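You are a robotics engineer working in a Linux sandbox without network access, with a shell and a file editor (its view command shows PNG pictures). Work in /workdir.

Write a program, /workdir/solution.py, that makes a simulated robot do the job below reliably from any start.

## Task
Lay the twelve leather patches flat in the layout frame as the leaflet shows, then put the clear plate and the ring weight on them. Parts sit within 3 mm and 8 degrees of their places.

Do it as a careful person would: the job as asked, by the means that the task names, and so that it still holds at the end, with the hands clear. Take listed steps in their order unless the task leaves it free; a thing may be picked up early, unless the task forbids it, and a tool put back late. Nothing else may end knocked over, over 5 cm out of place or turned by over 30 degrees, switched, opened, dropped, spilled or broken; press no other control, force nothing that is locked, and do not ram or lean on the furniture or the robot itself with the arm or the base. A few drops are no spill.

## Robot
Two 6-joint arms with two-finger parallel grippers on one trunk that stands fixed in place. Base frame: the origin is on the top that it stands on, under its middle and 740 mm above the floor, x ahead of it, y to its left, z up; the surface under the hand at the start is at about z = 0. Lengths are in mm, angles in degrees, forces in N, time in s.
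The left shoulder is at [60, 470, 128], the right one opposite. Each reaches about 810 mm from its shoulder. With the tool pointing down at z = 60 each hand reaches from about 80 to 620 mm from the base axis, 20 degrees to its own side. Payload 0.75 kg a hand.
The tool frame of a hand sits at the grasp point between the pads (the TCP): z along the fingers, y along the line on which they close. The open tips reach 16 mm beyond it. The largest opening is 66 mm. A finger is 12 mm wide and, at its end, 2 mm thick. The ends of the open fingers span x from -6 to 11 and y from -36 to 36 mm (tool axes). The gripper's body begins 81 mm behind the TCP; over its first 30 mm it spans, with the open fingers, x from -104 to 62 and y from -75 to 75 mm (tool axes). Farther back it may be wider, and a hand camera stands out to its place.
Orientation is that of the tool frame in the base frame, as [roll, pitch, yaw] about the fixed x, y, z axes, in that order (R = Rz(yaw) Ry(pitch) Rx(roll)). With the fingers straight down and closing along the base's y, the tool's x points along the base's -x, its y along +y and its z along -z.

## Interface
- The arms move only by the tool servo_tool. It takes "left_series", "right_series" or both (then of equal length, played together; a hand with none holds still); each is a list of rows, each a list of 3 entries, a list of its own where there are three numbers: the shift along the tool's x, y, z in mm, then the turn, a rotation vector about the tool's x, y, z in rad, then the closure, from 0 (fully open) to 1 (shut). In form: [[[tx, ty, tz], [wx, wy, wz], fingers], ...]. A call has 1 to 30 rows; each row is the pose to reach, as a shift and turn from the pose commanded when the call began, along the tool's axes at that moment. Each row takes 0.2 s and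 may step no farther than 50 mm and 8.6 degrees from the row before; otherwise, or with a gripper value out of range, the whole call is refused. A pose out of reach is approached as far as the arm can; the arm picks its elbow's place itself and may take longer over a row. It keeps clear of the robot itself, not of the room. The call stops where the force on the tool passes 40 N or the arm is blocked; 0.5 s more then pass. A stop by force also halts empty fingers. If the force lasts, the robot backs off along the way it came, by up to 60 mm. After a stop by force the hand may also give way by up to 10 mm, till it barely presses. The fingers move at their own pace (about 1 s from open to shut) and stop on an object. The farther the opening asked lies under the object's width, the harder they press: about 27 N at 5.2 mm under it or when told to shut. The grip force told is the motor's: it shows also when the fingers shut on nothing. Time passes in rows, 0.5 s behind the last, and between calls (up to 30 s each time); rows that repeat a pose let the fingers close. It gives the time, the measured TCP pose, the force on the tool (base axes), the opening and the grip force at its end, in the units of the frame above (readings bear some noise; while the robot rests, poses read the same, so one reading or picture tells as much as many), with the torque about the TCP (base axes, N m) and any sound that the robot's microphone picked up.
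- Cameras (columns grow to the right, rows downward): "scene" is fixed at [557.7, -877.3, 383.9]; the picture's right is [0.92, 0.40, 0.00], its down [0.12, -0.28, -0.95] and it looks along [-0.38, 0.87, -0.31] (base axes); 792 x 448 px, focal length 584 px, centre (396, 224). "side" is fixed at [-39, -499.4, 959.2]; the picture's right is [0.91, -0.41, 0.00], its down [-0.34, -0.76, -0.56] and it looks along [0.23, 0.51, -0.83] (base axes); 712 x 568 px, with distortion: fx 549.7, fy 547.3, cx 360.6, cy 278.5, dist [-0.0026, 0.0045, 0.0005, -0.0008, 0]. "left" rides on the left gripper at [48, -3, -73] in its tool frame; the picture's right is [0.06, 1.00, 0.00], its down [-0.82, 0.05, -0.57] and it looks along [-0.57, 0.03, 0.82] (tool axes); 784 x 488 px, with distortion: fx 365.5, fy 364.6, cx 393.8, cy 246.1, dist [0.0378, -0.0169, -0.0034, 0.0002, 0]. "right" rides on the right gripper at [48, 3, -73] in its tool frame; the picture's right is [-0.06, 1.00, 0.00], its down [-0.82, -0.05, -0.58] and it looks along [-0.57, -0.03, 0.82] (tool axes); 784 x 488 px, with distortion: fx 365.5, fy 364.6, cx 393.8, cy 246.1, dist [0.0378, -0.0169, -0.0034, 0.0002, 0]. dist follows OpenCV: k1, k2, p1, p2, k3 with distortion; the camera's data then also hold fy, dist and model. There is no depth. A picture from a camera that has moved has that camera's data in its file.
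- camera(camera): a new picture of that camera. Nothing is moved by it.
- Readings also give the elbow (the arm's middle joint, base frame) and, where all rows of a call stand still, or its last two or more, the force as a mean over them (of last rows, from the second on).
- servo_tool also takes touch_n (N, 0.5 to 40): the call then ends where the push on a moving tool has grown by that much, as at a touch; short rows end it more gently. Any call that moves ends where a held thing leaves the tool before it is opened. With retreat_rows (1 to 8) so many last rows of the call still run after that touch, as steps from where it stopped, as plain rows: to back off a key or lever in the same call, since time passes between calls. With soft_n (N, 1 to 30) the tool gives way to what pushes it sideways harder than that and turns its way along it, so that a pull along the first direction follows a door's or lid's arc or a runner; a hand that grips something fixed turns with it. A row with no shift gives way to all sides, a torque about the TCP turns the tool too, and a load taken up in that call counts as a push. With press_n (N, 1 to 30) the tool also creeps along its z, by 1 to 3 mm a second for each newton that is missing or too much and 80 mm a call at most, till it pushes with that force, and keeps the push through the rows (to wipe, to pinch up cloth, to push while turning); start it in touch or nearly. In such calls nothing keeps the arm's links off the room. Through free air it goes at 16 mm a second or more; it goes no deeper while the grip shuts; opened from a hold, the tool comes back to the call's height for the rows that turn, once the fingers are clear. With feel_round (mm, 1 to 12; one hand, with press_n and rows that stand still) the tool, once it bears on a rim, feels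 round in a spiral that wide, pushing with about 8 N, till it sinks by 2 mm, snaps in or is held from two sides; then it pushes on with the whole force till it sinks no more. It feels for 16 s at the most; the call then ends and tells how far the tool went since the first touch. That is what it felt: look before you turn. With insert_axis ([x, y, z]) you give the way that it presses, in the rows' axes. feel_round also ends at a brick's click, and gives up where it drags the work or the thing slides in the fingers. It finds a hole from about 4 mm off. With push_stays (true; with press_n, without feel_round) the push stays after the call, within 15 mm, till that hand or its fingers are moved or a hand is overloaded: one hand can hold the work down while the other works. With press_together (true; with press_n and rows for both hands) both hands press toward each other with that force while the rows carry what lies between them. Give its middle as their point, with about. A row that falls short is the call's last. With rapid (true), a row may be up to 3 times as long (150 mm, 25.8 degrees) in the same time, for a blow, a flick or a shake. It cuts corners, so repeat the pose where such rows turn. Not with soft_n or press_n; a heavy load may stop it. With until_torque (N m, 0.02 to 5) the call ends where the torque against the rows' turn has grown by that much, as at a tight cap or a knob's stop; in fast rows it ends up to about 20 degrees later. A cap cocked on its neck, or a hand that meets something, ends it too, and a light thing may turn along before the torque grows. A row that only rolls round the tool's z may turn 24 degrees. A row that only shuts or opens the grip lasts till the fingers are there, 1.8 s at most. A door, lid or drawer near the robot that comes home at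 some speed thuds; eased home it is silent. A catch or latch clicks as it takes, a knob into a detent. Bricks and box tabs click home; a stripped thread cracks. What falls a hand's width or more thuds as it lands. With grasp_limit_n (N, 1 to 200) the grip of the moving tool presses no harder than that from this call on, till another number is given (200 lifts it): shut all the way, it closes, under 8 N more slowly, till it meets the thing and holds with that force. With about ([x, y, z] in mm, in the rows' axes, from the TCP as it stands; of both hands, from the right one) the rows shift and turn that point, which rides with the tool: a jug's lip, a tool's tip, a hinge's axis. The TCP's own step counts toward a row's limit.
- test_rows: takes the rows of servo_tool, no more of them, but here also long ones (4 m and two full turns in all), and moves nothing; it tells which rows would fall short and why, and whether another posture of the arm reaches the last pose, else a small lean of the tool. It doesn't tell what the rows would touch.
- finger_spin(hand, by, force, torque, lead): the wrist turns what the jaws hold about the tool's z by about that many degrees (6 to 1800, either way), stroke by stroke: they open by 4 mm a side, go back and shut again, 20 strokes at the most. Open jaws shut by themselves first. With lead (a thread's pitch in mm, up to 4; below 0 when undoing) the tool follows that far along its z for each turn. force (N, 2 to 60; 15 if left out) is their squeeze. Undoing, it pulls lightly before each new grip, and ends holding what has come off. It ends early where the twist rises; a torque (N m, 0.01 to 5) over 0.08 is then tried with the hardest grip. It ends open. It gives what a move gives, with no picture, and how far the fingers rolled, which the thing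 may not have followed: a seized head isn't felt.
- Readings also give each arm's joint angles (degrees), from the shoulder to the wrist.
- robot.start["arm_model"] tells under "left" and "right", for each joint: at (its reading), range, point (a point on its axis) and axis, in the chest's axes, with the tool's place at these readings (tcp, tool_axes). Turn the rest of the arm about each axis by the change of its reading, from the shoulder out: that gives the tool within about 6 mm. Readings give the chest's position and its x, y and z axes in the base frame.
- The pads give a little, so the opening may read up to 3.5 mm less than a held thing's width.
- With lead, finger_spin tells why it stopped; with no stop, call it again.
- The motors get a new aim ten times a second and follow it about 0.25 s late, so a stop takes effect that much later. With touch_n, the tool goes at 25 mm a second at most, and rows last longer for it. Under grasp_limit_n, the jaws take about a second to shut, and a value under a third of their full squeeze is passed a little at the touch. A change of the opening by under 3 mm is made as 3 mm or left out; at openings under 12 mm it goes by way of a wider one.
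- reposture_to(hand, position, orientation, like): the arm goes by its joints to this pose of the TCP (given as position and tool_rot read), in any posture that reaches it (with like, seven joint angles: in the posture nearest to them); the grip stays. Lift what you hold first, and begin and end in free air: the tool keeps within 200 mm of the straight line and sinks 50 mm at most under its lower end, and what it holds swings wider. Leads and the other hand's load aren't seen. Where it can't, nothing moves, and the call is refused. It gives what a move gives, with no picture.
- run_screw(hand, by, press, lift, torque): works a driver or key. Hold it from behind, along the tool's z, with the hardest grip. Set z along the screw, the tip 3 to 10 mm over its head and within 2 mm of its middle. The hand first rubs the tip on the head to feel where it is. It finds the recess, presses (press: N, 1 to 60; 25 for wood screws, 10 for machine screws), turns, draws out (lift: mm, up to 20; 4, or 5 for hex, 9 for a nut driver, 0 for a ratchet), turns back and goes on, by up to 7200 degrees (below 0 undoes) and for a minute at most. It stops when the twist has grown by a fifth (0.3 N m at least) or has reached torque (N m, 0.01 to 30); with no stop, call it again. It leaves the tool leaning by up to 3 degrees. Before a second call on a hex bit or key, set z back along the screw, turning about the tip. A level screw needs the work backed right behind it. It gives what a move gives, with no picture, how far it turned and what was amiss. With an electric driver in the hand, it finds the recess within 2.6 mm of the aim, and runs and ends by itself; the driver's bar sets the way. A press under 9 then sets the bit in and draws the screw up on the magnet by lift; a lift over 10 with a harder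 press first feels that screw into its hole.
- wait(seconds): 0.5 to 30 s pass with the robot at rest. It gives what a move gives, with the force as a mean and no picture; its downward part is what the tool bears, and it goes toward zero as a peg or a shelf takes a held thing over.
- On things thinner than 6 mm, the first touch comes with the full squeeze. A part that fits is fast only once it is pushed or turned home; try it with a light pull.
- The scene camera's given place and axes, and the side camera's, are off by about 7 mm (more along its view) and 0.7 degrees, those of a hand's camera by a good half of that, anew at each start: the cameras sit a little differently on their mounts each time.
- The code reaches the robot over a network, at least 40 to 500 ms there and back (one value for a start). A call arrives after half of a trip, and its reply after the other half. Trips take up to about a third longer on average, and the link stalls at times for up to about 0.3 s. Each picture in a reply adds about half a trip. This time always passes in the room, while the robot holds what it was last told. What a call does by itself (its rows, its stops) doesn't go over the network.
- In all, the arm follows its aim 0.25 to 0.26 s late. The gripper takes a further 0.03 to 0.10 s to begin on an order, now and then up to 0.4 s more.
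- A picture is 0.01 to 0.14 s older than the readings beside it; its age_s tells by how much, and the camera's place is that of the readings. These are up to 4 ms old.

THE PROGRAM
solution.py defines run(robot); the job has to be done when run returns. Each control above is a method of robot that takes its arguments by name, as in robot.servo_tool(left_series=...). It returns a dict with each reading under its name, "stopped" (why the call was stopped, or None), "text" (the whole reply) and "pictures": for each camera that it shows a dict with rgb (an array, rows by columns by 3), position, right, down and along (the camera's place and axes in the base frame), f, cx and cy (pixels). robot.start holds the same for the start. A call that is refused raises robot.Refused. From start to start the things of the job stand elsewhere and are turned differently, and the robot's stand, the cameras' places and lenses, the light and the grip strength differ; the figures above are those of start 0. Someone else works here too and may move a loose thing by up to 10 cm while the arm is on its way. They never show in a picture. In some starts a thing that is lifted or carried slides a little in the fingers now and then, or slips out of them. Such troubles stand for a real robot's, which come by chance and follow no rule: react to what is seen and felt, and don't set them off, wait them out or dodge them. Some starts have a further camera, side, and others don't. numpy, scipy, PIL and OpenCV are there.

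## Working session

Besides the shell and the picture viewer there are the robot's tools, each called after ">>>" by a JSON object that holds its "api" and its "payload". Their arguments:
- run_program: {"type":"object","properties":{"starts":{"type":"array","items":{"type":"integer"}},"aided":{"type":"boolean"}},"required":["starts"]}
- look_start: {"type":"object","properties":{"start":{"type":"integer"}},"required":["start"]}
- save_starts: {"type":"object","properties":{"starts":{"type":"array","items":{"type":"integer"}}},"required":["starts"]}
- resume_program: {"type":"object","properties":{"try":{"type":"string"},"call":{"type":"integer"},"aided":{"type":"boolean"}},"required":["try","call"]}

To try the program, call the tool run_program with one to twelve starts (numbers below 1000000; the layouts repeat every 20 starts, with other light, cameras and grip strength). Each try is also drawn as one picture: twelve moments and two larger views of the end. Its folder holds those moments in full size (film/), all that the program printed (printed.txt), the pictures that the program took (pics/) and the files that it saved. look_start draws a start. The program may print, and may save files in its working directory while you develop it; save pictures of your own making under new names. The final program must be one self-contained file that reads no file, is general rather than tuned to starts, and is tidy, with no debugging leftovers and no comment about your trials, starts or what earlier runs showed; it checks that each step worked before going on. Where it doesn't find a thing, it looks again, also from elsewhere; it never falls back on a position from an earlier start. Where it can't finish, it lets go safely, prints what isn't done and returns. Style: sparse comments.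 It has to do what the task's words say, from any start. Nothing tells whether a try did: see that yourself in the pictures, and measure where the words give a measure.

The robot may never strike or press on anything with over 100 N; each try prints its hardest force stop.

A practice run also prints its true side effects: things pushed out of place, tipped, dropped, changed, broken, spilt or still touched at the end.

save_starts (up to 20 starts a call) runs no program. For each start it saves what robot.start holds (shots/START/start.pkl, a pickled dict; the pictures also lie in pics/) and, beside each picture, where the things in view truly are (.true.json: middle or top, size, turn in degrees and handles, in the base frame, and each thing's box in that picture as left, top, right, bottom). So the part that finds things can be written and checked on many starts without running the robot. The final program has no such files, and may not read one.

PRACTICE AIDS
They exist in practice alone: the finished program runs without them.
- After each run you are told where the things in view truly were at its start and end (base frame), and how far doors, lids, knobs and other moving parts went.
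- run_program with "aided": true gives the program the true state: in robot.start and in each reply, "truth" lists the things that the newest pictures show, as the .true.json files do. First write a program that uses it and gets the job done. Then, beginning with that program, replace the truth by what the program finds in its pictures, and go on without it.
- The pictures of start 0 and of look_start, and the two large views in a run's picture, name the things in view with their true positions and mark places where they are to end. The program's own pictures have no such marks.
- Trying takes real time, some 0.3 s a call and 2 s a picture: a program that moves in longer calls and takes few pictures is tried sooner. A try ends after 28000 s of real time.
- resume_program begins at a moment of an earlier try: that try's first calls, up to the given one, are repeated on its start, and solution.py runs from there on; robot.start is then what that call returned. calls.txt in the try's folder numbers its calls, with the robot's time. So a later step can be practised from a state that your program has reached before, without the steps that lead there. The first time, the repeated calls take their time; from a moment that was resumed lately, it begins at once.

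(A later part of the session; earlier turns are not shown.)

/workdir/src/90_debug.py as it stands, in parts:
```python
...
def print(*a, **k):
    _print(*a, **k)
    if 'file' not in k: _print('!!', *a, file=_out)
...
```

```bash
cd /workdir && cat src/50_job.py; cat src/90_debug.py
```

```text
# ---------------------------------------------------------------- the job

RELAY_COST = 40.


def resting(T):
    return level(T[:3, 3], yaw_of(T)) if tilt_of(T) < 3 else T


class Job(Table):
    def seats(self, part):
        """The poses in the frame that are right for a part."""
        return [self.plate.rest @ seat if part is self.ring else seat for seat in part.seats]

    def free_spot(self, part):
        """A place on the bare table that both arms reach, to hand a part over; None if there is none."""
        spots = np.array([[x, y] for x in range(40, 470, 10) for y in range(-150, 160, 10)], float)
        radius = norm(part.corners, axis=1).max()
        room = np.min([*[-room_inside(corners, spots) - radius - 12 for corners, _ in self.obstacles(part)],
                       *[norm(spots - p, axis=1) - radius - 62 for p in self.pedestals],
                       *[565 - norm(spots - SHOULDER[:2] * [1, side], axis=1) for side in (1, -1)],
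                       norm(spots, axis=1) - radius - 75], 0)
        return spots[room.argmax()] if room.max() > -8 else None

    def grasp_pose(self, part, grip, obstacles):
        """The tool's pose for a grip, raised till the fingertips clear what is under them, and by how much."""
        T = resting(part.pose) @ grip.tool
        tips = tip_corners(T, grip.width + grip.play)
        under = [top for corners, top in obstacles if room_inside(corners, tips[:, :2]).max() > -grip.play / 8]
        floor = max(under + [part.pose[2, 3] if part.pose[2, 3] < BOARD_Z + 3 else BOARD_Z])
        by = max(floor + .5 - tips[:, 2].min(), 0)
        return raised(T, by), by

    def plan(self, part):
        """The arm and the grip that best take a part to its seat, or else to where the other arm can."""
        seats = [self.frame.pose @ seat for seat in self.seats(part)]
        spot, obstacles, options = self.free_spot(part), self.obstacles(part), []
        for grip in part.grips:
            start, by = self.grasp_pose(part, grip, obstacles)
            for arm in self.arms:
                cost = grip.cost + arm.strain(start, part.lift) + 8 * by + 50 * max(by - 3.6, 0)
                if np.isfinite(cost):
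                    options.append((cost, arm, grip))
        relay = RELAY_COST if spot is not None and norm(part.pose[:2, 3] - spot) > 50 else np.inf
        best = (np.inf, None, None)
        for cost, arm, grip in sorted(options, key=lambda option: option[0]):
            if cost < best[0]:
                cost += min(relay, *[arm.strain(seat @ grip.tool, part.lift) for seat in seats])
                best = min(best, (cost, arm, grip), key=lambda option: option[0])
        if best[1] is None:
            raise Missing("the %s is out of reach" % part.name)
        return best[1:]

    def fetch(self, part):
        arm, grip = self.plan(part)
        self.use(arm)
        arm.closure = 1 - (grip.width + grip.play) / FULL_OPENING
        hover = resting(part.pose) @ grip.tool
        self.travel(arm, arm.at_height(hover, self.clear_height(arm, hover, hover)))
        before = part.pose
        self.sight(self.look(arm), part)
        if abs(shift_between(before, part.pose)).max() > 8:
            raise Trouble("the %s lies elsewhere than it seemed" % part.name)
        grip.cost += 15
        for above, across in ((part.height + 5 if part is not self.plate else 20, 3), (2.5, grip.play / 6)):
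            goal = arm.off_the_wall(self.grasp_pose(part, grip, self.obstacles(part))[0])
            arm.move(raised(goal, above), step=12.)
            if not arm.settle(raised(goal, above), across, 2., 2., tries=20):
                raise Trouble("the hand does not come to rest at the %s" % part.name)
            if above > 3:
                self.sight(self.look(arm), part)
        arm.descend(goal, 1.)
        hold = inv(arm.tool) @ resting(part.pose)
        arm.grip(0, grasp_limit_n=part.squeeze)
        hold[1, 3] = inv(grip.tool)[1, 3]
        arm.set_load(part, hold)
        part.lost = True
        if abs(arm.opening - grip.width + 2) > 6:
            raise Unseen("the grip on the %s is %.0f mm wide" % (part.name, arm.opening))
        grip.cost -= 15
        arm.move(arm.at_height(arm.tool, self.clear_height(arm, arm.tool, arm.tool)), step=12.)

    def release(self, arm, play):
        """Let go, and draw the fingers straight up."""
        part, T = arm.load, arm.tool @ arm.hold
        arm.grip(arm.opening + play)
        arm.set_load(None)
        self.estimate.put(part, T, spread(3, 3, 2, 4))
        arm.move(raised(arm.tool, 8), arm.at_height(arm.tool, self.clear_height(arm, arm.tool, arm.tool)), step=12.)

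    def set_down(self, arm):
        """Put the load on the bare table."""
        part, spot = arm.load, self.free_spot(arm.load)
        if spot is None:
            raise Missing("there is no room to put down the %s" % part.name)
        yaw = yaw_of(self.frame.pose)
        goals = [(level([*spot, 0], yaw + turned) @ inv(arm.hold), abs(turned) / 4) for turned in range(-165, 181, 15)]
        goal = min(goals, key=lambda g: arm.strain(g[0], CARRY_Z, 30) + g[1])[0]
        goal = arm.at_height(goal, 0 if part.heavy else 1)
        self.travel(arm, raised(goal, 9))
        arm.settle(raised(goal, 4), 4, 2, 4)
        arm.descend(goal, 1.)
        self.release(arm, 14)
        self.estimate.put(part, level([*part.pose[:2, 3], 0], yaw_of(part.pose)), spread(4, .2, .05, 5))

    def line_up(self, arm, seat):
        """Bring the load exactly over its seat, as the camera shows them both. Gives the tool's pose for the seat."""
        part = arm.load
        across, angle = (.8, .4) if part.heavy else (.6, .7)
        for _ in range(9):
            T = self.sight(self.look(arm), self.frame) @ seat
            goal, point = arm.at_height(T @ inv(arm.hold), T[2, 3] + part.poise), arm.hold[:3, 3]
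            miss = shift_between(arm.tool @ arm.hold, goal @ arm.hold)
            if norm(miss[:2]) < across and abs(miss[2]) < 1.8 and abs(miss[5]) < angle and norm(miss[3:5]) < 1.5:
                return T @ inv(arm.hold)
            if norm(miss[:2]) > 15:
                self.travel(arm, raised(goal, part.lift - part.poise))
            elif norm(miss[:3]) > 9 or norm(miss[:2]) > 3:
                arm.move(raised(goal, 5), step=10.)
            else:
                arm.settle(goal, across * .65, 1.3, angle * .6, tries=16, point=point)
        raise Trouble("the %s does not line up" % part.name)

    def thread(self, arm, goal):
        """Lower the load over the pins or the post."""
        part, hold = arm.load, arm.hold
        for height in np.arange(part.poise - 11, 4, -12):
            arm.descend(raised(goal, height), 3.)
            if height > part.poise - 12:
                self.look(arm)
                slid = shift_between(hold, arm.hold)
                if norm(slid[:3]) > 3 or norm(slid[3:5]) > 2:
                    raise Trouble("the %s caught on its way down" % part.name)
        arm.descend(raised(goal, -2), 3.5)

    def deliver(self, arm):
        part = arm.load
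        self.use(arm)
        strain, seat = min(((arm.strain(self.frame.pose @ seat @ inv(arm.hold), part.lift, 31), seat)
                            for seat in self.seats(part)), key=lambda option: option[0])
        if np.isinf(strain):
            self.look(arm)
            return self.set_down(arm)
        goal = self.frame.pose @ seat @ inv(arm.hold)
        self.travel(arm, arm.at_height(goal, self.clear_height(arm, goal, goal)))
        goal = self.line_up(arm, seat @ part.aim)
        if part.heavy:
            self.thread(arm, goal)
        self.release(arm, 20 if part.heavy else 4.5)
        part.pose = self.frame.pose @ seat

    def hover_over(self, part):
        """Bring a camera over a part, unless one is there."""
        goal = hand_pose([*part.pose[:2, 3], part.pose[2, 3] + part.lift + 25 * part.heavy], yaw_of(self.frame.pose))
        for arm in self.arms:
            if norm(carry(arm.tool, TIPS)[:2] - part.pose[:2, 3]) < 25:
                return arm
        arm = self.arms[int(part.pose[1, 3] > 0)]
        self.use(arm)
        self.travel(arm, arm.within_reach(goal))
        return arm

    def nudge(self, arm, patch, T, seat):
        """Slide a patch that rides on a rib into its cell, under the shut fingertips."""
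        corner = patch.corners[patch.room(inv(self.frame.pose) @ T).argmin()]
        start, end = (carry(P, [*corner * .35, patch.height]) for P in (T, seat))
        way = np.r_[(end - start)[:2], 0]
        goal = pose(start, arm.tool[:3, :3]) @ pose(-TIPS)
        arm.closure = 1.
        arm.move(raised(goal, 8), step=12.)
        arm.settle(raised(goal, 3), 3, 1.5, 5)
        arm.descend(raised(goal, -1.5), 2.5)
        arm.move(pose(way + unit(way) - [0, 0, 2.5]) @ goal, step=1., touching=True)
        arm.move(arm.at_height(arm.tool, CARRY_Z), step=12.)
        arm.grip(FULL_OPENING)

    def check(self, part, seat):
        """Look at a part that is about at its seat. It counts as laid only if it lies well."""
        arm = self.hover_over(part)
        view = self.look(arm)
        frame = self.sight(view.without(part, part.pose), self.frame)
        guess = inv(self.frame.pose) @ part.pose
        guess = frame @ level([*guess[:2, 3], seat[2, 3]], yaw_of(guess))
        seen = best_fit(view, part, guess, (spread(1.5, .2, .2, 3), NARROW), (spread(2, 2, 3, 3), NARROW))
        if not seen:
            part.lost = True
            raise Trouble("the %s is not seen in the frame" % part.name)
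        rest = inv(frame) @ seen.pose
        if part.lies_well(rest):
            part.rest = rest
            return
        self.estimate.put(part, seen.pose, spread(1, 1, 1.5, 2))
        part.misfits += 1
        if not part.heavy and part.misfits % 4:
            self.nudge(arm, part, seen.pose, frame @ seat)

    def near_seat(self, part):
        for seat in self.seats(part):
            miss = shift_between(self.frame.pose @ seat, part.pose)
            if norm(miss[:2]) < 7 and abs(miss[2]) < 6 and (abs(miss[5]) < 10 or part is self.ring):
                return seat

    def step(self, part):
        """Do whatever comes next for a part."""
        holder = next((arm for arm in self.arms if arm.load is part), None)
        if self.frame.lost:
            self.find(self.frame)
        elif holder:
            self.deliver(holder)
        elif part.lost:
            self.find(part)
        elif self.near_seat(part) is not None and (part.misfits == 0 or not part.heavy and part.misfits % 4):
            self.check(part, self.near_seat(part))
        else:
            self.fetch(part)
            part.misfits = 0

    def recover(self, trouble):
        """Find out what the hands still hold. A load that is held badly is put down."""
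        for arm in self.arms:
            if arm.load:
                arm.read(self.robot.wait(seconds=.5))
                if arm.opening < max(arm.held_opening - 10, 8):
                    part, T = arm.load, arm.tool @ arm.hold
                    arm.set_load(None)
                    part.pose = T
                    arm.grip(FULL_OPENING)
                elif isinstance(trouble, Unseen):
                    self.let_go(arm)

    def let_go(self, arm):
        part = arm.load
        if arm.lowest(arm.tool) < part.pose[2, 3] + 5 and norm((arm.tool @ arm.hold - part.pose)[:2, 3]) < 15:
            self.release(arm, 10)
        else:
            self.set_down(arm)
        part.lost = True

    def bring(self, part):
        for _ in range(30):
            if part.rest is not None:
                return
            try:
                self.step(part)
            except Missing:
                raise
            except Trouble as trouble:
                print("again:", trouble)
                with suppress(Trouble):
                    self.recover(trouble)
        raise Missing("the %s could not be laid" % part.name)

    def review(self):
        """Look over the laid patches. Gives those that are not seen where they were."""
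        x, y = self.frame.pose[:2, 3]
        arm, amiss = self.arms[int(y > 0)], self.patches
        for ahead in (-35, 35):
            view = self.look_down(arm, x + ahead, y)
            frame = self.sight(view, self.frame)
            seen = {p: best_fit(view, p, frame @ p.rest, (spread(.5, .3, .5, 1), (5, 3))) for p in amiss}
            amiss = [p for p in amiss if not seen[p] or norm((inv(frame) @ seen[p].pose - p.rest)[:2, 3]) > 1.2]
        return amiss

    def work(self):
        for arm in self.arms:
            self.wake(arm)
        for arm in self.arms:
            self.calibrate(arm)
            self.survey(arm)
        for thing in (self.plate, self.ring):
            if thing.lost:
                self.find(thing)
        for patch in self.patches:
            self.bring(patch)
        for patch in self.review():
            self.estimate.put(patch, self.frame.pose @ patch.rest, spread(2, 1, 1, 3))
            patch.misfits = 0
            self.bring(patch)
        self.bring(self.plate)
        self.bring(self.ring)


def run(robot):
    job = Job(robot)
    try:
        job.work()
    except Trouble as trouble:
        print("stopped:", trouble)
    for arm in job.arms:
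        with suppress(Trouble):
            if arm.load:
                job.let_go(arm)
            job.park(arm)
    undone = [part.name for part in job.parts if part.rest is None]
    print("not done: " + ", ".join(undone) if undone else "done")


# ================= debug wrapper
import pickle, traceback, sys, types, os, io, time
np.set_printoptions(precision=2, suppress=True, linewidth=200)
_run = run
RESUME = None
_out = io.StringIO()
def D(*a): print(*a, file=_out)
_print = print
def print(*a, **k):
    _print(*a, **k)
    if 'file' not in k: _print('!!', *a, file=_out)
class _Log:
    def __init__(s, robot):
        s.r, s.start, s.Refused, s.log, s.n, s.t = robot, robot.start, robot.Refused, [], 0, 0
        s.log.append(('start', None, s.strip(robot.start)))
    def strip(s, d):
        d = dict(d); d['pictures'] = {k: {a: b for a, b in v.items() if a != 'rgb'} for k, v in d.get('pictures', {}).items()}; d.pop('text', None)
        return d
    def __getattr__(s, name):
        def f(**kw):
            d = getattr(s.r, name)(**kw); s.n += 1; s.log.append((name, kw, s.strip(d))); s.t = d.get('t', s.t)
            if name == 'camera': D('      [pic %d %s]' % (s.n, kw['camera']))
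            elif d.get('stopped'): D('      [call %d] %s' % (s.n, d['stopped']))
            if d.get('sound') or 'thud' in d.get('text', ''): D('      [call %d] sound' % s.n, d.get('sound'))
            return d
        return f
class _P(pickle.Pickler):
    def persistent_id(s, o):
        if isinstance(o, _Log): return 'robot'
        if isinstance(o, type) and globals().get(o.__name__) is o and o.__module__ == __name__: return o.__name__
def _load(path, robot=None):
    class U(pickle.Unpickler):
        def persistent_load(s, k): return robot if k == 'robot' else globals()[k]
    return U(open(path, 'rb')).load()
def _wrap(cls, name, before=None, after=None):
    f = getattr(cls, name)
    def g(self, *a, **k):
        n = self.robot.n
        if before: before(self, *a, **k)
        r = f(self, *a, **k)
        if after: after(self, r, n, *a, **k)
        return r
    setattr(cls, name, g)
def _p6(T): return shift_between(pose(), T)
def _after_settle(self, ok, n, goal, *a, **k):
    p = pose(k.get('point', TIPS)); D('      settle', ok, self.robot.n - n, shift_between(self.tool @ p, goal @ p))
_wrap(Arm, 'settle', after=_after_settle)
_wrap(Arm, 'descend', after=lambda s, r, n, goal, slack: D('      descend', s.robot.n - n, shift_between(s.tool, goal)))
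_wrap(Arm, 'grip', after=lambda s, r, n, o, **k: D('      grip', round(o, 1), '->', s.opening))
def _ck(self, part):
    D('STEP', part.name, 'call', self.robot.n, 't', self.robot.t); _P(open('ck_%d.pkl' % self.robot.n, 'wb')).dump(self)
_wrap(Job, 'step', before=_ck)
for _n in ('fetch', 'deliver', 'set_down', 'check', 'nudge', 'find', 'thread', 'review', 'calibrate', 'survey', 'let_go'):
    _wrap(Job, _n, before=lambda s, *a, _n=_n: D('  ' + _n, *[getattr(x, 'name', '') for x in a]))
_wrap(Job, 'plan', after=lambda s, r, n, p: D('    plan', r[0].name, 'cost %.0f width %.1f play %.0f tilt %.0f yaw %.0f' % (r[1].cost, r[1].width, r[1].play, 180 - tilt_of(r[1].tool), yaw_of(r[1].tool @ pose(R=DOWN))), 'at', _p6(p.pose)))
_wrap(Job, 'line_up', after=lambda s, r, n, arm, seat: D('    lined up', shift_between(r @ arm.hold, arm.tool @ arm.hold)))
_wrap(Job, 'survey', after=lambda s, r, n, arm: D('    found', [(t.name[:9], t.pose[:3, 3].round().tolist()) for t in [s.frame] + s.parts if not t.lost]))
_wrap(Job, 'accept', after=lambda s, r, n, v, t, seen: D('      ->', t.name, _p6(t.pose), 'seen-est', shift_between(t.pose, r)))
_track, _views = track, []
def track(view, thing, guess, doubt, reaches=(12, 4, 3)):
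    r = _track(view, thing, guess, doubt, reaches)
    who = sys._getframe(1).f_code.co_name
    if who == 'best_fit': who = sys._getframe(2).f_code.co_name
    n = view.arm.robot.n
    if who not in ('detect', '<listcomp>') or (r and r.agree > .7):
        D('      %s %s:' % (who, thing.name), r and 'agree %.2f share %.2f shift %s' % (r.agree, r.share, shift_between(guess, r.pose) if who not in ('detect', '<listcomp>') else _p6(r.pose).round()))
    if who not in ('detect', '<listcomp>'):
        _views.append(dict(n=n, who=who, name=thing.name, guess=guess, doubt=doubt, reaches=reaches, cam=view.camera, tool=view.arm.tool, wood=view.arm.wood, mount=view.arm.mount, opening=view.arm.opening,
                           arm=view.arm.name, seen=r and (r.pose, r.agree, r.share, r.debug[0].astype(np.float32), r.debug[1].astype(np.float32))))
    return r
_L = []
def _truth(thing):
    tr = _L[0].log[-1][2].get('truth')
    if not tr: return ''
    tr = tr.get('things', tr) if isinstance(tr, dict) else tr
    key = 'leather' if isinstance(thing, Patch) else thing.name.split()[-1]
    t = min((t for t in tr if key in t['name']), key=lambda t: norm(np.array(t['centre'][:2]) - thing.pose[:2, 3]), default=None)
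    return t and 'TRUTH tilt %s z %s' % (t['tilt'], t['foot_top_z'])
for _c in (Patch, Plate, Ring):
    def _lw(self, rest, f=_c.lies_well):
        ok = f(self, rest); D('    REST', self.name, ok, shift_between(self.seats[0], rest), self.room(rest).min().round(2) if hasattr(self, 'room') else '', _truth(self)); return ok
    _c.lies_well = _lw
def run(robot):
    L = _Log(robot); _L[:] = [L]; t0 = time.process_time()
    try:
        if RESUME and not robot.start.get('t') == 0:
            job = _load(RESUME, L); L.n = int(RESUME.split('ck_')[1][:-4]); L.log += [('skip', None, {})] * L.n
            Job.__new__ = lambda cls, *a: job; Job.__init__ = lambda s, r: None
            Job.wake = Job.calibrate = Job.survey = lambda s, a: None
        _run(L)
    except Exception: traceback.print_exc(file=sys.stdout); traceback.print_exc(file=_out)
    finally:
        pickle.dump(L.log, open('log.pkl', 'wb')); pickle.dump(_views, open('views.pkl', 'wb')); open('dbg.txt', 'w').write(_out.getvalue())
        _print('cpu %.0f s, nudges %d' % (time.process_time() - t0, _out.getvalue().count('  nudge')))
```

View /workdir/start0/pics/000_side.png

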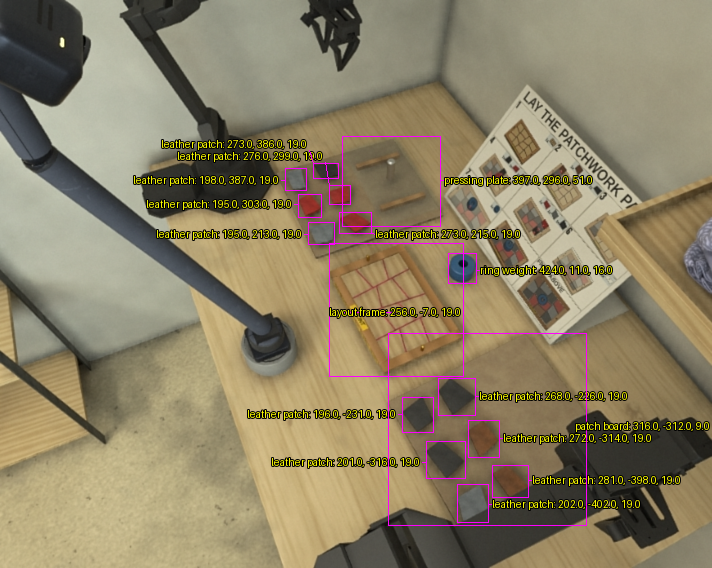

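```bash
cd /workdir && ls runs | tail -12 && cat tmp/core.py tmp/vw.py tmp/t23.py && ls tmp | head -100 | tr '\n' ' '
```

```text
020_start31
020_start36
020_start4
020_start44
020_start64
020_start84
021_start4
022_start5
023_start101
023_start102
023_start103
023_start106
import glob,pickle,time
for _f in sorted(glob.glob('/workdir/src/[0-5]*.py')): exec(compile(open(_f).read(),_f,'exec'))
np.set_printoptions(precision=2,suppress=True,linewidth=180)
class R0:
    def __init__(s,st): s.start=st
def draw(view,*ss):
    im=np.clip(view.rgb[:,:,::-1]*170,0,255).astype(np.uint8); im[view.free==0]=im[view.free==0]//2+np.uint8([40,0,0])
    for s in ss:
        if s is None: continue
        for p,g in zip(*s.debug[:2]): cv2.circle(im,tuple((p*4).round().astype(int)),6,(0,255,0) if g>.5 else (255,0,255),-1,cv2.LINE_AA,2)
    return im
def sheet(ims,cols,sc,out='/workdir/tmp/a.jpg'):
    ims=[cv2.resize(i,None,fx=sc,fy=sc,interpolation=cv2.INTER_AREA) for i in ims]
    while len(ims)%cols: ims.append(ims[0]*0)
    cv2.imwrite(out,np.vstack([np.hstack(ims[i:i+cols]) for i in range(0,len(ims),cols)]))
# exec after core. RV(run) gives .views (dicts), .view(rec) -> View, .truth(n)
import os
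class RV:
    def __init__(s,d):
        s.d=sorted(glob.glob('/workdir/runs/%03d_*'%d))[-1] if isinstance(d,int) else glob.glob('/workdir/runs/'+d+'*')[0]
        s.log=pickle.load(open(s.d+'/log.pkl','rb')); s.views=pickle.load(open(s.d+'/views.pkl','rb'))
        files=[f for f in sorted(glob.glob(s.d+'/pics/*.png'),key=lambda f:int(os.path.basename(f).split('_')[0])) if not os.path.basename(f).startswith('000_')]
        cams=[i for i,l in enumerate(s.log) if l[0]=='camera']
        s.file=dict(zip(cams,files[len(files)-len(cams):] if len(files)>len(cams) else files))
        s.patches=[Patch(c,r) for c in range(4) for r in range(3)]
        s.things={t.name:t for t in s.patches+[Frame(s.patches),Plate(),Ring()]}
    def view(s,r):
        class A: mount=r['mount']; opening=r['opening']; camera=r['cam']; wood=r['wood']; tool=r['tool']
        p=dict(s.log[r['n']][2]['pictures'][r['arm']],rgb=cv2.imread(s.file[r['n']])[:,:,::-1].copy())
        return View(p,A)
    def truth(s,n,T):
        tr=s.log[n][2].get('truth'); tr=tr.get('things',tr) if isinstance(tr,dict) else tr
        return tr and min((t for t in tr if 'leather' in t['name']),key=lambda t:norm(np.array(t['centre'][:2])-T[:2,3]),default=None)
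def crop(v,pts,good,centre,half=110,sc=3,lines=()):
    im=np.clip(v.rgb[:,:,::-1]*190,0,255).astype(np.uint8)
    M=np.float32([[sc,0,(half-centre[0])*sc],[0,sc,(half*.8-centre[1])*sc]])
    im=cv2.warpAffine(im,M,(2*half*sc,int(1.6*half*sc)),flags=cv2.INTER_CUBIC)
    for L,c in lines: cv2.polylines(im,[((L@M[:,:2].T+M[:,2])*4).round().astype(np.int32)],True,c,1,cv2.LINE_AA,2)
    for p,g in zip(pts@M[:,:2].T+M[:,2],good): cv2.circle(im,tuple((p*4).round().astype(int)),7,(0,255,0) if g>.5 else (255,0,255),-1,cv2.LINE_AA,2)
    return im
exec(open('/workdir/tmp/core.py').read()); exec(open('/workdir/tmp/vw.py').read())
import sys
R=RV(sys.argv[1] if '_' in sys.argv[1] else int(sys.argv[1])); ims=[]; half=int(sys.argv[2])
for a in sys.argv[3:]:
    n,*k=a.split(':'); rs=[q for q in R.views if q['n']==int(n) and (k[0] in q['name'] if k else q['name']!='layout frame')]
    r=rs[-1]; v=R.view(r); th=R.things[r['name']]
    print(n,r['who'],r['name'],[q['seen'] and round(q['seen'][1],2) for q in rs],v.bright)
    T=r['guess']; L=[(v.project(carry(T,np.c_[th.corners,[th.height]*len(th.corners)])),(0,255,255))]
    s=r['seen'] or (0,0,0,np.zeros((0,2)),[])
    ims.append(crop(v,s[3],s[4],v.project(carry(T,[0,0,th.height/2])),lines=L,half=half,sc=3) if half else draw(v))
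    if not half:
        for p,g in zip(s[3],s[4]): cv2.circle(ims[-1],tuple((p*4).round().astype(int)),6,(0,255,0) if g>.5 else (255,0,255),-1,cv2.LINE_AA,2)
        cv2.polylines(ims[-1],[L[0][0].round().astype(np.int32)],True,(0,255,255),1,cv2.LINE_AA)
c=min(len(ims),2 if len(ims)<5 else 3); sheet(ims,c,min(1,1500/c/ims[0].shape[1]))
D.pkl a.jpg a.png arm_old.py b.jpg ba.pkl ba.py ba2.py ba3.pkl ba3.py ba4.py bak core.py e5.py e6.py e7.py e8.py e9.py enh.py fing.pkl fing.py fv.py init.pkl mont.py plot.py replay.py sheet.py sheet_left_0.jpg sheet_left_1.jpg sheet_left_2.jpg sheet_left_3.jpg sheet_right_0.jpg sheet_right_1.jpg sheet_right_2.jpg sheet_right_3.jpg sheet_scene_0.jpg sheet_scene_1.jpg sheet_scene_2.jpg sheet_scene_3.jpg sheet_side_0.jpg sheet_side_1.jpg sheet_side_2.jpg sheet_side_3.jpg src_old t1.py t10.py t11.py t12.py t13.py t14.py t15.py t16.py t17.py t18.py t19.py t2.py t20.py t21.py t22.py t23.py t24.py t25.py t26.py t3.py t4.py t5.py t6.py t7.py t8.py t9.py v1.py v13.pkl vw.py 
```

```bash
cd /workdir && cat tmp/t24.py; echo ------; cat tmp/t25.py; echo ------; cat tmp/t26.py; ls runs/023_start101 | head -20; head -60 runs/023_start101/dbg.txt | cut -c1-170
```

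```text
exec(open('/workdir/tmp/core.py').read()); exec(open('/workdir/tmp/vw.py').read())
R=RV(22); rs=[r for r in R.views if r['name']=='ring weight']; th=R.things['ring weight']; V=[R.view(r) for r in rs]
def outline(eye):
    low, high = hoop(rad,lo,lo,48),hoop(rad,hi,hi,48)
    near = ((eye - low[:, :3]) * low[:, 9:12]).sum(1) > 0
    return Outline([low[near], high[~near], hoop(bore, 32,32, 20, outward=-1)])
th.outline=outline
for bore,rad,lo,hi in ((10.15,27,0,30),(10.15,27,-2,30),(10.15,27,-4,30),(10.15,27,4,30),(10.15,27,6,30),(10,27,0,30.5),(10,27,0,30),(10,27,-2,30)):
    ss=[track(v,th,r['guess'],spread(3,3,.3,1),(10,4,3)) for r,v in zip(rs,V)]
    print(bore,rad,lo,hi,np.array([s.agree for s in ss]),'\n     low res',np.array([np.median(s.debug[2][:8]) for s in ss]),'clar',np.median(ss[3].debug[3][:8]).round(2), 'z',np.array([s.pose[2,3] for s in ss])[[0,1,6,7,-1]])
rs=[r for r in R.views if r['name']=='clear plate']; th=R.things['clear plate']
for r in rs:
    s=track(R.view(r),th,r['guess'],r['doubt'],r['reaches']); P=carry(inv(s.pose),s.debug[4]); g=s.debug[1]
    hole=norm(abs(P[:,:2])-[0,PIN_Y],axis=1)<5; post=P[:,2]>30; edge=~hole&~post
    print(r['n'],r['who'],[(int(m.sum()),round(g[m].mean(),2)) for m in (edge,hole,post) if m.any()],np.sqrt(np.diag(inv(s.info+inv(r['doubt'])))),shift_between(r['guess'],s.pose))
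------
exec(open('/workdir/tmp/core.py').read()); exec(open('/workdir/tmp/vw.py').read())
R=RV(22); r=[q for q in R.views if q['n']==452][0]; v=R.view(r)
def share(T,pts):
    v.arm.camera=T@r['mount']; return v.shows(v.project(pts)).mean()
ring=np.c_[circle(30,24),np.zeros(24)]
for z,pitch in ((150,-12),(105,-12),(150,0),(180,-12),(150,-20)):
    print(z,pitch)
    for y in (0,60,110,150):
        print('  y',y,' '.join('%3d'%(99*share(hand_pose([0,0,z],0,pitch),ring+[x,y,21])) for x in range(-150,151,15)))
print('       ',' '.join('%3d'%x for x in range(-150,151,15)))
for z,pitch in ((125,-12),(150,-12),(150,0),(170,-12),(150,-20)):
    print(z,pitch,[(dx,round(min(share(hand_pose([dx,0,z],0,pitch),carry(p.seats[0],p.edges.top)) for p in R.patches),2)) for dx in range(-30,61,15)])
------
exec(open('/workdir/tmp/core.py').read()); exec(open('/workdir/tmp/vw.py').read())
for run in ('021','022','023_start101','023_start102','023_start103','023_start106'):
    R=RV(run); out={}
    for r in R.views:
        if r['who']=='sight' and 'patch' in r['name'] and r['seen'] and r['seen'][1]>.9:
            v=R.view(r); th=R.things[r['name']]
            c=np.median(sample(v.rgb,v.project(carry(r['seen'][0],np.c_[np.vstack([th.corners*.6,th.corners*.3]),[4.5]*8]))[None])[0],0)
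            out.setdefault(r['name'].split()[0],[]).append(c[1])
    print(run,{k:(round(float(min(v)),2),round(float(max(v)),2)) for k,v in out.items()})
    # creep between last move reading and picture
    L=R.log; cr=[]
    for i,(n,kw,d) in enumerate(L):
        if n=='camera' and L[i-1][0]=='servo_tool':
            h=kw['camera']; sd=1 if h=='left' else -1; st=L[0][2]
            f=lambda d:pose(d[h+'_position'],Rotation.from_euler('xyz',d[h+'_tool_rot'],degrees=True).as_matrix())
            M=inv(f(st))@camera_pose(st['pictures'][h]); T=camera_pose(d['pictures'][h])@inv(M)
            cr.append(shift_between(f(L[i-1][2])@pose(TIPS),T@pose(TIPS)))
    cr=np.array(cr); print('   creep rms',np.sqrt((cr**2).mean(0)),'max',abs(cr).max(0))
calls.txt
ck_106.pkl
ck_113.pkl
ck_124.pkl
ck_143.pkl
ck_144.pkl
ck_152.pkl
ck_171.pkl
ck_172.pkl
ck_183.pkl
ck_190.pkl
ck_201.pkl
ck_224.pkl
ck_225.pkl
ck_233.pkl
ck_308.pkl
ck_371.pkl
ck_42.pkl
ck_433.pkl
ck_496.pkl
  calibrate right
      [pic 4 right]
      detect layout frame: agree 0.99 share 0.80 shift [341.  34.  -4.  -3.  -0.  -0.]
      detect layout frame: agree 0.74 share 0.80 shift [341.  34.  -5.  -3.  -0.  -0.]
      detect layout frame: agree 0.99 share 0.80 shift [341.  34.  -4.  -3.  -0.  -0.]
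      -> layout frame [340.73  49.94   0.    -0.    -0.     0.14] seen-est [ 0.01  0.14  0.4  -0.01 -0.01 -0.01]
      [pic 6 right]
      sight layout frame: agree 0.99 share 0.52 shift [-0.46  1.3   0.63  0.16 -0.17 -0.13]
      -> layout frame [342.34  48.05  -0.     0.    -0.     0.62] seen-est [-0.06  0.05  0.03 -0.03 -0.05 -0.04]
      [pic 8 right]
      sight layout frame: agree 0.99 share 0.64 shift [ 1.23  0.8   0.84  0.11 -0.35 -0.09]
      -> layout frame [340.97  47.3   -0.    -0.    -0.     0.64] seen-est [ 0.02  0.03 -0.04  0.01 -0.08 -0.03]
  survey right
      [pic 10 right]
      detect black patch of column 1: agree 1.00 share 1.00 shift [ 259. -240.   18.    0.   -0.    8.]
      detect black patch of column 1: agree 0.81 share 0.52 shift [ 335. -158.   17.    0.    0.  100.]
      detect grey patch of column 1: agree 0.96 share 0.51 shift [ 335. -155.   17.   -0.   -0. -171.]
      detect brown patch of column 1: agree 1.00 share 1.00 shift [ 334. -240.   18.   -0.   -0.    5.]
      detect black patch of column 2: agree 0.99 share 0.49 shift [ 335. -153.   17.   -0.   -0.   14.]
      detect brown patch of column 3: agree 0.92 share 1.00 shift [ 335. -326.   17.    0.   -0.    4.]
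      detect black patch of column 4: agree 0.71 share 0.82 shift [ 261. -324.   17.   -0.   -0.   -3.]
      detect grey patch of column 4: agree 1.00 share 0.81 shift [ 259. -327.   16.    0.   -0.   -5.]
      -> black patch of column 1 [ 258.2  -239.97   17.01    0.     -0.      8.  ] seen-est [-0.01 -0.    0.07 -0.    0.02 -0.01]
      -> brown patch of column 1 [ 334.03 -239.08   17.03    0.     -0.      4.94] seen-est [-0.28 -0.06  0.57 -0.07 -0.06  0.01]
      -> grey patch of column 4 [ 258.96 -326.11   16.96    0.     -0.     -4.59] seen-est [ 0.17 -0.15 -0.8  -0.03 -0.02 -0.02]
      -> brown patch of column 3 [ 334.89 -325.71   17.01    0.     -0.      4.  ] seen-est [-0.13  0.07  0.25  0.09  0.    0.05]
      [pic 12 right]
      detect black patch of column 1: agree 1.00 share 1.00 shift [ 257. -237.   14.    0.   -0.    8.]
      detect grey patch of column 1: agree 0.71 share 1.00 shift [ 258. -327.   13.   -0.   -0.  176.]
      detect brown patch of column 1: agree 0.98 share 1.00 shift [ 334. -237.   17.   -0.   -0.    5.]
      detect brown patch of column 3: agree 0.96 share 0.88 shift [ 335. -324.   16.    0.    0.    5.]
      detect black patch of column 4: agree 0.98 share 0.77 shift [ 257. -151.   15.   -0.    0.    8.]
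      detect grey patch of column 4: agree 1.00 share 1.00 shift [ 258. -325.   15.    0.   -0.   -4.]
      -> black patch of column 4 [ 256.53 -151.03   16.94   -0.      0.      7.62] seen-est [-0.01  0.43 -0.96  0.05 -0.01 -0.02]
      [pic 14 right]
      detect brown patch of column 1: agree 0.82 share 1.00 shift [ 334. -236.   17.   -0.   -0.    5.]
      detect black patch of column 2: agree 1.00 share 0.97 shift [ 334. -150.   18.   -0.   -0.   14.]
      detect brown patch of column 3: agree 1.00 share 1.00 shift [ 335. -323.   17.    0.   -0.    5.]
      -> black patch of column 2 [ 333.4  -149.34   17.06   -0.     -0.     14.47] seen-est [ 0.01 -0.25  0.53 -0.29 -0.14 -0.01]
      [pic 16 right]
    found [('layout fr', [339.0, 49.0, -0.0]), ('black pat', [258.0, -238.0, 17.0]), ('brown pat', [334.0, -237.0, 17.0]), ('black pat', [333.0, -149.0, 17.0]), ('brown p
  calibrate left
      [pic 19 left]
      detect layout frame: agree 0.98 share 0.86 shift [331.  41.  -0.  -1.   1.   3.]
      -> layout frame [337.48  49.58  -0.01   0.     0.01   1.34] seen-est [-0.34  0.24 -0.13  0.02  0.03  0.01]
      [pic 21 left]
      sight layout frame: agree 0.99 share 0.56 shift [-1.29  1.65 -0.14  0.09 -0.2  -0.09]
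      -> layout frame [338.46  48.7   -0.     0.     0.01   1.38] seen-est [-0.13  0.07  0.02  0.02 -0.07  0.03]
      [pic 23 left]
      sight layout frame: agree 1.00 share 0.63 shift [-1.26 -0.26  0.21  0.19 -0.18  0.14]
      -> layout frame [335.92  49.42   0.01   0.     0.01   1.99] seen-est [-0.15 -0.07  0.01  0.07 -0.08  0.1 ]
  survey left
      [pic 25 left]
      detect black patch of column 1: agree 0.75 share 0.62 shift [251. 439.  18.  -0.  -0. 167.]
      detect grey patch of column 1: agree 1.00 share 0.80 shift [254. 268.  15.   0.   0. -11.]
      detect red patch of column 2: agree 1.00 share 1.00 shift [328. 357.  16.  -0.  -0.  -5.]
      detect black patch of column 2: agree 0.82 share 0.79 shift [253. 267.  18.  -0.  -0. 174.]
      detect black patch of column 2: agree 0.73 share 0.59 shift [254. 437.  17.   0.   0. 172.]
      detect grey patch of column 2: agree 1.00 share 0.61 shift [250. 441.  17.  -0.  -0.  -8.]
      detect red patch of column 3: agree 1.00 share 0.97 shift [330. 270.  16.   0.  -0.  12.]
```

```bash
cd /workdir && python3 tmp/t25.py 2>&1 | sed -n '1,10p;26p'; python3 - <<'E'
import json,glob
for s in range(20):
    f=sorted(glob.glob(f'/workdir/shots/{s}/pics/*scene*.true.json'))
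    t=json.load(open(f[0])); t=t.get('things',t) if isinstance(t,dict) else t
    if s==0: print(t[0])
    P=[x['centre'][:2] for x in t if 'leather' in x['name']]
    L=[p for p in P if p[1]>0]; Rr=[p for p in P if p[1]<0]
    print(s,len(P),'L x',min(p[0] for p in L),max(p[0] for p in L),'y',min(p[1] for p in L),max(p[1] for p in L),' R x',min(p[0] for p in Rr),max(p[0] for p in Rr),'y',min(p[1] for p in Rr),max(p[1] for p in Rr))
E
```

```text
150 -12
  y 0   0   0   0   0  24  41  57  78  99  99  99  99  99  99  99  99  99  99  99  99  99
  y 60   0   0   0   0  28  45  61  86  99  99  90  86  82  70  70  74  86  99  99  99  99
  y 110   0   0   0   0  33  49  66  94  99  99  86  61  45  33   4  20  33  37  41  49  57
  y 150   0   0   0  12  37  53  70  99  99  99  99  78  57  41  24   0   0   0   0   0   8
105 -12
  y 0   0   0   0   0   4  33  49  66  99  99  99  99  99  99  99  99  99  99  99  99  99
  y 60   0   0   0   0  16  37  53  70  99  90  82  78  74  53  57  66  74  86  99  99  99
  y 110   0   0   0   0  20  41  57  74  99  99  78  57  45  24   0   0  20  28  37  41  49
  y 150   0   0   0   0  20  33  45  61  99  99  99  66  49  33   4   0   0   0   0   0   0
        -150 -135 -120 -105 -90 -75 -60 -45 -30 -15   0  15  30  45  60  75  90 105 120 135 150
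{'name': 'layout frame', 'centre': [256.0, -7.0, 19.0], 'size': [250.0, 170.0, 37.0], 'yaw': -89.0, 'tilt': 0, 'foot_top_z': [0.0, 37.0], 'box': [364, 225, 507, 303]}
0 12 L x 195.0 276.0 y 213.0 387.0  R x 196.0 281.0 y -402.0 -226.0
1 12 L x 251.0 333.0 y 263.0 439.0  R x 255.0 334.0 y -326.0 -153.0
2 12 L x 240.0 325.0 y 231.0 407.0  R x 241.0 324.0 y -374.0 -200.0
3 12 L x 248.0 329.0 y 281.0 455.0  R x 232.0 319.0 y -326.0 -150.0
4 12 L x 244.0 325.0 y 263.0 438.0  R x 231.0 310.0 y -343.0 -171.0
5 12 L x 248.0 329.0 y 239.0 414.0  R x 233.0 311.0 y -398.0 -224.0
6 12 L x 200.0 281.0 y 261.0 436.0  R x 181.0 270.0 y -341.0 -163.0
7 12 L x 244.0 325.0 y 263.0 438.0  R x 240.0 321.0 y -345.0 -172.0
8 12 L x 244.0 325.0 y 263.0 438.0  R x 222.0 311.0 y -324.0 -147.0
9 12 L x 244.0 325.0 y 263.0 438.0  R x 228.0 307.0 y -320.0 -148.0
10 12 L x 247.0 329.0 y 273.0 449.0  R x 240.0 319.0 y -342.0 -170.0
11 12 L x 244.0 325.0 y 263.0 438.0  R x 229.0 307.0 y -330.0 -158.0
12 12 L x 244.0 325.0 y 213.0 388.0  R x 228.0 325.0 y -388.0 -209.0
13 12 L x 251.0 334.0 y 274.0 451.0  R x 232.0 311.0 y -328.0 -156.0
14 12 L x 244.0 325.0 y 263.0 438.0  R x 233.0 326.0 y -327.0 -149.0
15 12 L x 244.0 325.0 y 263.0 438.0  R x 227.0 306.0 y -351.0 -177.0
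16 12 L x 193.0 277.0 y 281.0 456.0  R x 196.0 275.0 y -323.0 -151.0
17 12 L x 244.0 326.0 y 272.0 447.0  R x 230.0 309.0 y -346.0 -173.0
18 12 L x 242.0 327.0 y 230.0 406.0  R x 226.0 304.0 y -389.0 -217.0
19 12 L x 244.0 325.0 y 263.0 438.0  R x 223.0 302.0 y -320.0 -148.0
```

```bash
cd /workdir && cat > tmp/stat.py <<'E'
import re,sys,glob,collections,numpy as np
np.set_printoptions(precision=2,suppress=True,linewidth=200)
out=collections.defaultdict(list)
for pat in sys.argv[1:]:
  for f in sorted(glob.glob('/workdir/runs/'+pat+'*/dbg.txt')):
    last=None
    for l in open(f):
        m=re.match(r'\s+(look|sight|check|review|<dictcomp>) (.*?): agree (\S+) share (\S+)',l)
        if m:
            kind=m[2].split()[0] if 'patch' in m[2] else m[2]; key=(m[1],kind)
            if last==(key,m[2]): out[key][-1]=max(out[key][-1],(float(m[3]),float(m[4])))
            else: out[key].append((float(m[3]),float(m[4])))
            last=(key,m[2])
        else: last=None
for k in sorted(out):
    a=np.array(out[k]); print(k,len(a),'agree',np.percentile(a[:,0],[0,3,10,50]),'share',np.percentile(a[:,1],[0,3,50]))
E
python3 tmp/stat.py 022 023
```

```text
('check', 'black') 31 agree [0.46 0.47 0.57 0.9 ] share [0.97 1.   1.  ]
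('check', 'brown') 11 agree [0.85 0.86 0.88 0.98] share [1. 1. 1.]
('check', 'clear plate') 1 agree [0.84 0.84 0.84 0.84] share [0.53 0.53 0.53]
('check', 'grey') 19 agree [0.75 0.85 0.95 1.  ] share [1. 1. 1.]
('check', 'red') 15 agree [0.97 0.97 0.98 1.  ] share [1. 1. 1.]
('check', 'ring weight') 1 agree [0.67 0.67 0.67 0.67] share [1. 1. 1.]
('look', 'black') 74 agree [0.75 0.79 0.85 1.  ] share [0.74 0.74 0.8 ]
('look', 'brown') 34 agree [0.88 0.89 0.9  1.  ] share [0.77 0.77 0.78]
('look', 'clear plate') 91 agree [0.69 0.72 0.9  0.96] share [0.22 0.22 0.24]
('look', 'grey') 99 agree [0.58 0.96 0.98 1.  ] share [0.78 0.78 0.81]
('look', 'red') 44 agree [0.94 0.96 0.98 1.  ] share [0.74 0.75 0.78]
('look', 'ring weight') 7 agree [0.59 0.6  0.62 0.68] share [0.78 0.78 0.79]
('review', 'black') 15 agree [0.61 0.66 0.77 0.94] share [0.6  0.62 1.  ]
('review', 'brown') 10 agree [0.61 0.66 0.76 0.96] share [0.6  0.61 0.82]
('review', 'grey') 13 agree [0.87 0.92 1.   1.  ] share [0.48 0.5  0.93]
('review', 'red') 13 agree [0.75 0.76 0.79 1.  ] share [0.41 0.43 1.  ]
('sight', 'black') 55 agree [0.9  0.95 0.98 1.  ] share [1. 1. 1.]
('sight', 'brown') 30 agree [0.   0.84 0.97 1.  ] share [1. 1. 1.]
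('sight', 'clear plate') 8 agree [0.82 0.82 0.83 0.92] share [0.39 0.39 0.45]
('sight', 'grey') 59 agree [0.13 0.59 0.97 1.  ] share [0.31 0.55 1.  ]
('sight', 'layout frame') 345 agree [0.83 0.86 0.89 0.96] share [0.07 0.12 0.26]
('sight', 'red') 32 agree [0.98 1.   1.   1.  ] share [1. 1. 1.]
('sight', 'ring weight') 4 agree [0.78 0.78 0.78 0.78] share [1. 1. 1.]
```

```bash
cd /workdir && python3 tmp/stat.py 023 | grep -E "check|review"; grep -n -B3 -A1 -E "check black.*agree 0\.[3-7]" runs/023*/dbg.txt | grep -E "pic|check black|REST|!!" | cut -c1-190 | head -40
```

```text
('check', 'black') 14 agree [0.84 0.86 0.88 0.97] share [1. 1. 1.]
('check', 'brown') 8 agree [0.85 0.86 0.87 0.98] share [1. 1. 1.]
('check', 'grey') 14 agree [0.93 0.94 0.97 1.  ] share [1. 1. 1.]
('check', 'red') 11 agree [0.97 0.97 0.98 1.  ] share [1. 1. 1.]
('review', 'black') 12 agree [0.72 0.76 0.84 0.94] share [0.65 0.71 1.  ]
('review', 'brown') 9 agree [0.61 0.65 0.75 1.  ] share [0.6  0.6  0.85]
('review', 'grey') 10 agree [0.87 0.91 0.99 1.  ] share [0.54 0.56 0.88]
('review', 'red') 10 agree [0.75 0.76 0.78 1.  ] share [0.41 0.44 1.  ]
runs/023_start101/dbg.txt-702-      [pic 622 left]
runs/023_start101/dbg.txt:705:      check black patch of column 3: agree 0.75 share 1.00 shift [ 1.2  -0.58 -0.05  0.    0.    0.33]
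runs/023_start101/dbg.txt-706-      check black patch of column 3: agree 0.98 share 1.00 shift [ 0.68 -0.33  0.85  0.14  3.44  0.54]
runs/023_start102/dbg.txt-743-      [pic 486 left]
runs/023_start102/dbg.txt:746:      check black patch of column 3: agree 0.78 share 1.00 shift [ 0.35 -0.97  0.02  0.    0.01 -0.5 ]
runs/023_start102/dbg.txt-747-      check black patch of column 3: agree 0.98 share 1.00 shift [ 0.19 -0.96 -0.05  0.35  2.6  -0.43]
```

```bash
cd /workdir && cat > tmp/rest.py <<'E'
import re,sys,glob,collections,numpy as np
np.set_printoptions(precision=1,suppress=True,linewidth=200)
out=collections.defaultdict(list); num=lambda s:np.array(s.split(),float)
for pat in sys.argv[1:]:
  for f in sorted(glob.glob('/workdir/runs/'+pat+'*/dbg.txt')):
    up=None
    for l in open(f):
        m=re.match(r'\s+plan (\w+).* yaw (\S+) at',l)
        if m: plan=m[1][0]+m[2]
        m=re.match(r'\s+lined up \[(.*)\]',l)
        if m: up=num(m[1])
        m=re.match(r'\s+REST (.*?) (True|False) \[(.*?)\]',l)
        if m and up is not None:
            r=num(m[3]); out[m[1]].append('%s%s(%.1f %.1f|%.1f %.1f)'%('' if m[2]=='True' else '!!',plan,up[0],up[1],r[0],r[1])); up=None
for k,v in out.items(): print(k.replace(' patch of column ',''),' '.join(v))
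E
python3 tmp/rest.py 023
```

```text
black1 l0(0.1 -0.1|0.2 -0.1) l0(-0.3 -0.2|-0.3 -0.1) l0(0.3 0.3|0.1 0.3) l0(-0.5 0.2|-0.9 1.3)
grey1 l0(0.2 -0.6|-0.5 0.2) l180(0.6 -0.1|0.4 0.1) l0(0.4 0.2|0.1 0.4) l0(-0.2 0.1|-0.3 0.1)
brown1 l0(0.3 0.1|1.1 -0.2) l0(0.1 -0.2|0.5 0.7) l0(0.1 -0.0|0.9 0.8) l0(-0.0 -0.2|0.3 -0.1)
red2 l6(0.3 -0.2|-0.1 -0.3) l6(-0.2 -0.2|-0.3 -0.6) l6(0.2 -0.2|0.4 -0.4) l6(0.3 0.3|0.0 -0.1)
black2 l6(0.1 -0.4|0.1 -0.4) r6(0.4 -0.4|-0.7 -0.3) l6(0.3 -0.1|0.2 -0.2) l6(-0.1 0.2|-0.0 0.1)
grey2 l-82(-0.5 -0.1|0.4 -1.5) l-82(0.5 -0.1|0.2 -0.8) l-82(0.2 -0.2|0.2 -1.3)
brown3 r-5(-0.0 0.5|-0.5 -0.3) r-5(0.0 -0.5|0.2 -0.5) r-5(-0.5 0.2|-1.5 0.1)
red3 l-5(-0.2 -0.5|-0.5 -0.5) l-5(0.0 0.1|0.2 -0.2) l-5(0.1 -0.4|0.1 -0.2)
black3 l-5(-0.0 -0.3|0.7 -0.3) l-5(-0.1 -0.4|0.3 -0.9) l-5(0.1 0.1|-0.6 -0.0)
black4 r4(-0.4 0.3|-0.4 0.2) r4(0.0 0.5|-0.5 0.1) r4(-0.2 0.2|-0.3 -0.3)
grey4 !!r4(-0.2 0.3|-1.3 -2.0) r4(0.4 -0.0|-0.4 -0.1) r4(-0.0 0.4|-0.0 0.2)
red4 r4(-0.3 -0.3|-0.3 -0.7) r4(0.5 -0.1|0.7 0.2) l79(0.4 -0.2|1.3 -0.9)
```

```bash
cd /workdir && ls runs/023_start101 | grep -v ck_ ; grep -h "REST black patch of column 3" runs/02[23]*/dbg.txt; python3 tmp/t23.py 023_start101 90 622:black
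```

```text
calls.txt
dbg.txt
film
film.png
log.pkl
pics
printed.txt
solution.py
views.pkl
    REST black patch of column 3 False [-2.84 -0.07  2.95  0.12  2.55 -0.61] -1.73 TRUTH tilt 4 z [16.0, 24.0]
    REST black patch of column 3 False [-2.83  0.46  1.7   0.03  2.73 -0.41] -1.51 TRUTH tilt 4 z [16.0, 24.0]
    REST black patch of column 3 True [-0.82  0.47  0.66 -0.01  2.96  0.35] 0.38 TRUTH tilt 0 z [16.0, 21.0]
    REST black patch of column 3 True [ 0.66 -0.33  0.85  0.26  3.44  0.53] 0.64 
    REST black patch of column 3 True [ 0.33 -0.89 -0.05 -0.06  2.62 -0.42] 0.1 
    REST black patch of column 3 True [-0.59 -0.02  0.07  0.02  0.    0.64] 0.28 
622 check black patch of column 3 [np.float64(0.75), np.float64(0.98)] 0.5866762
```

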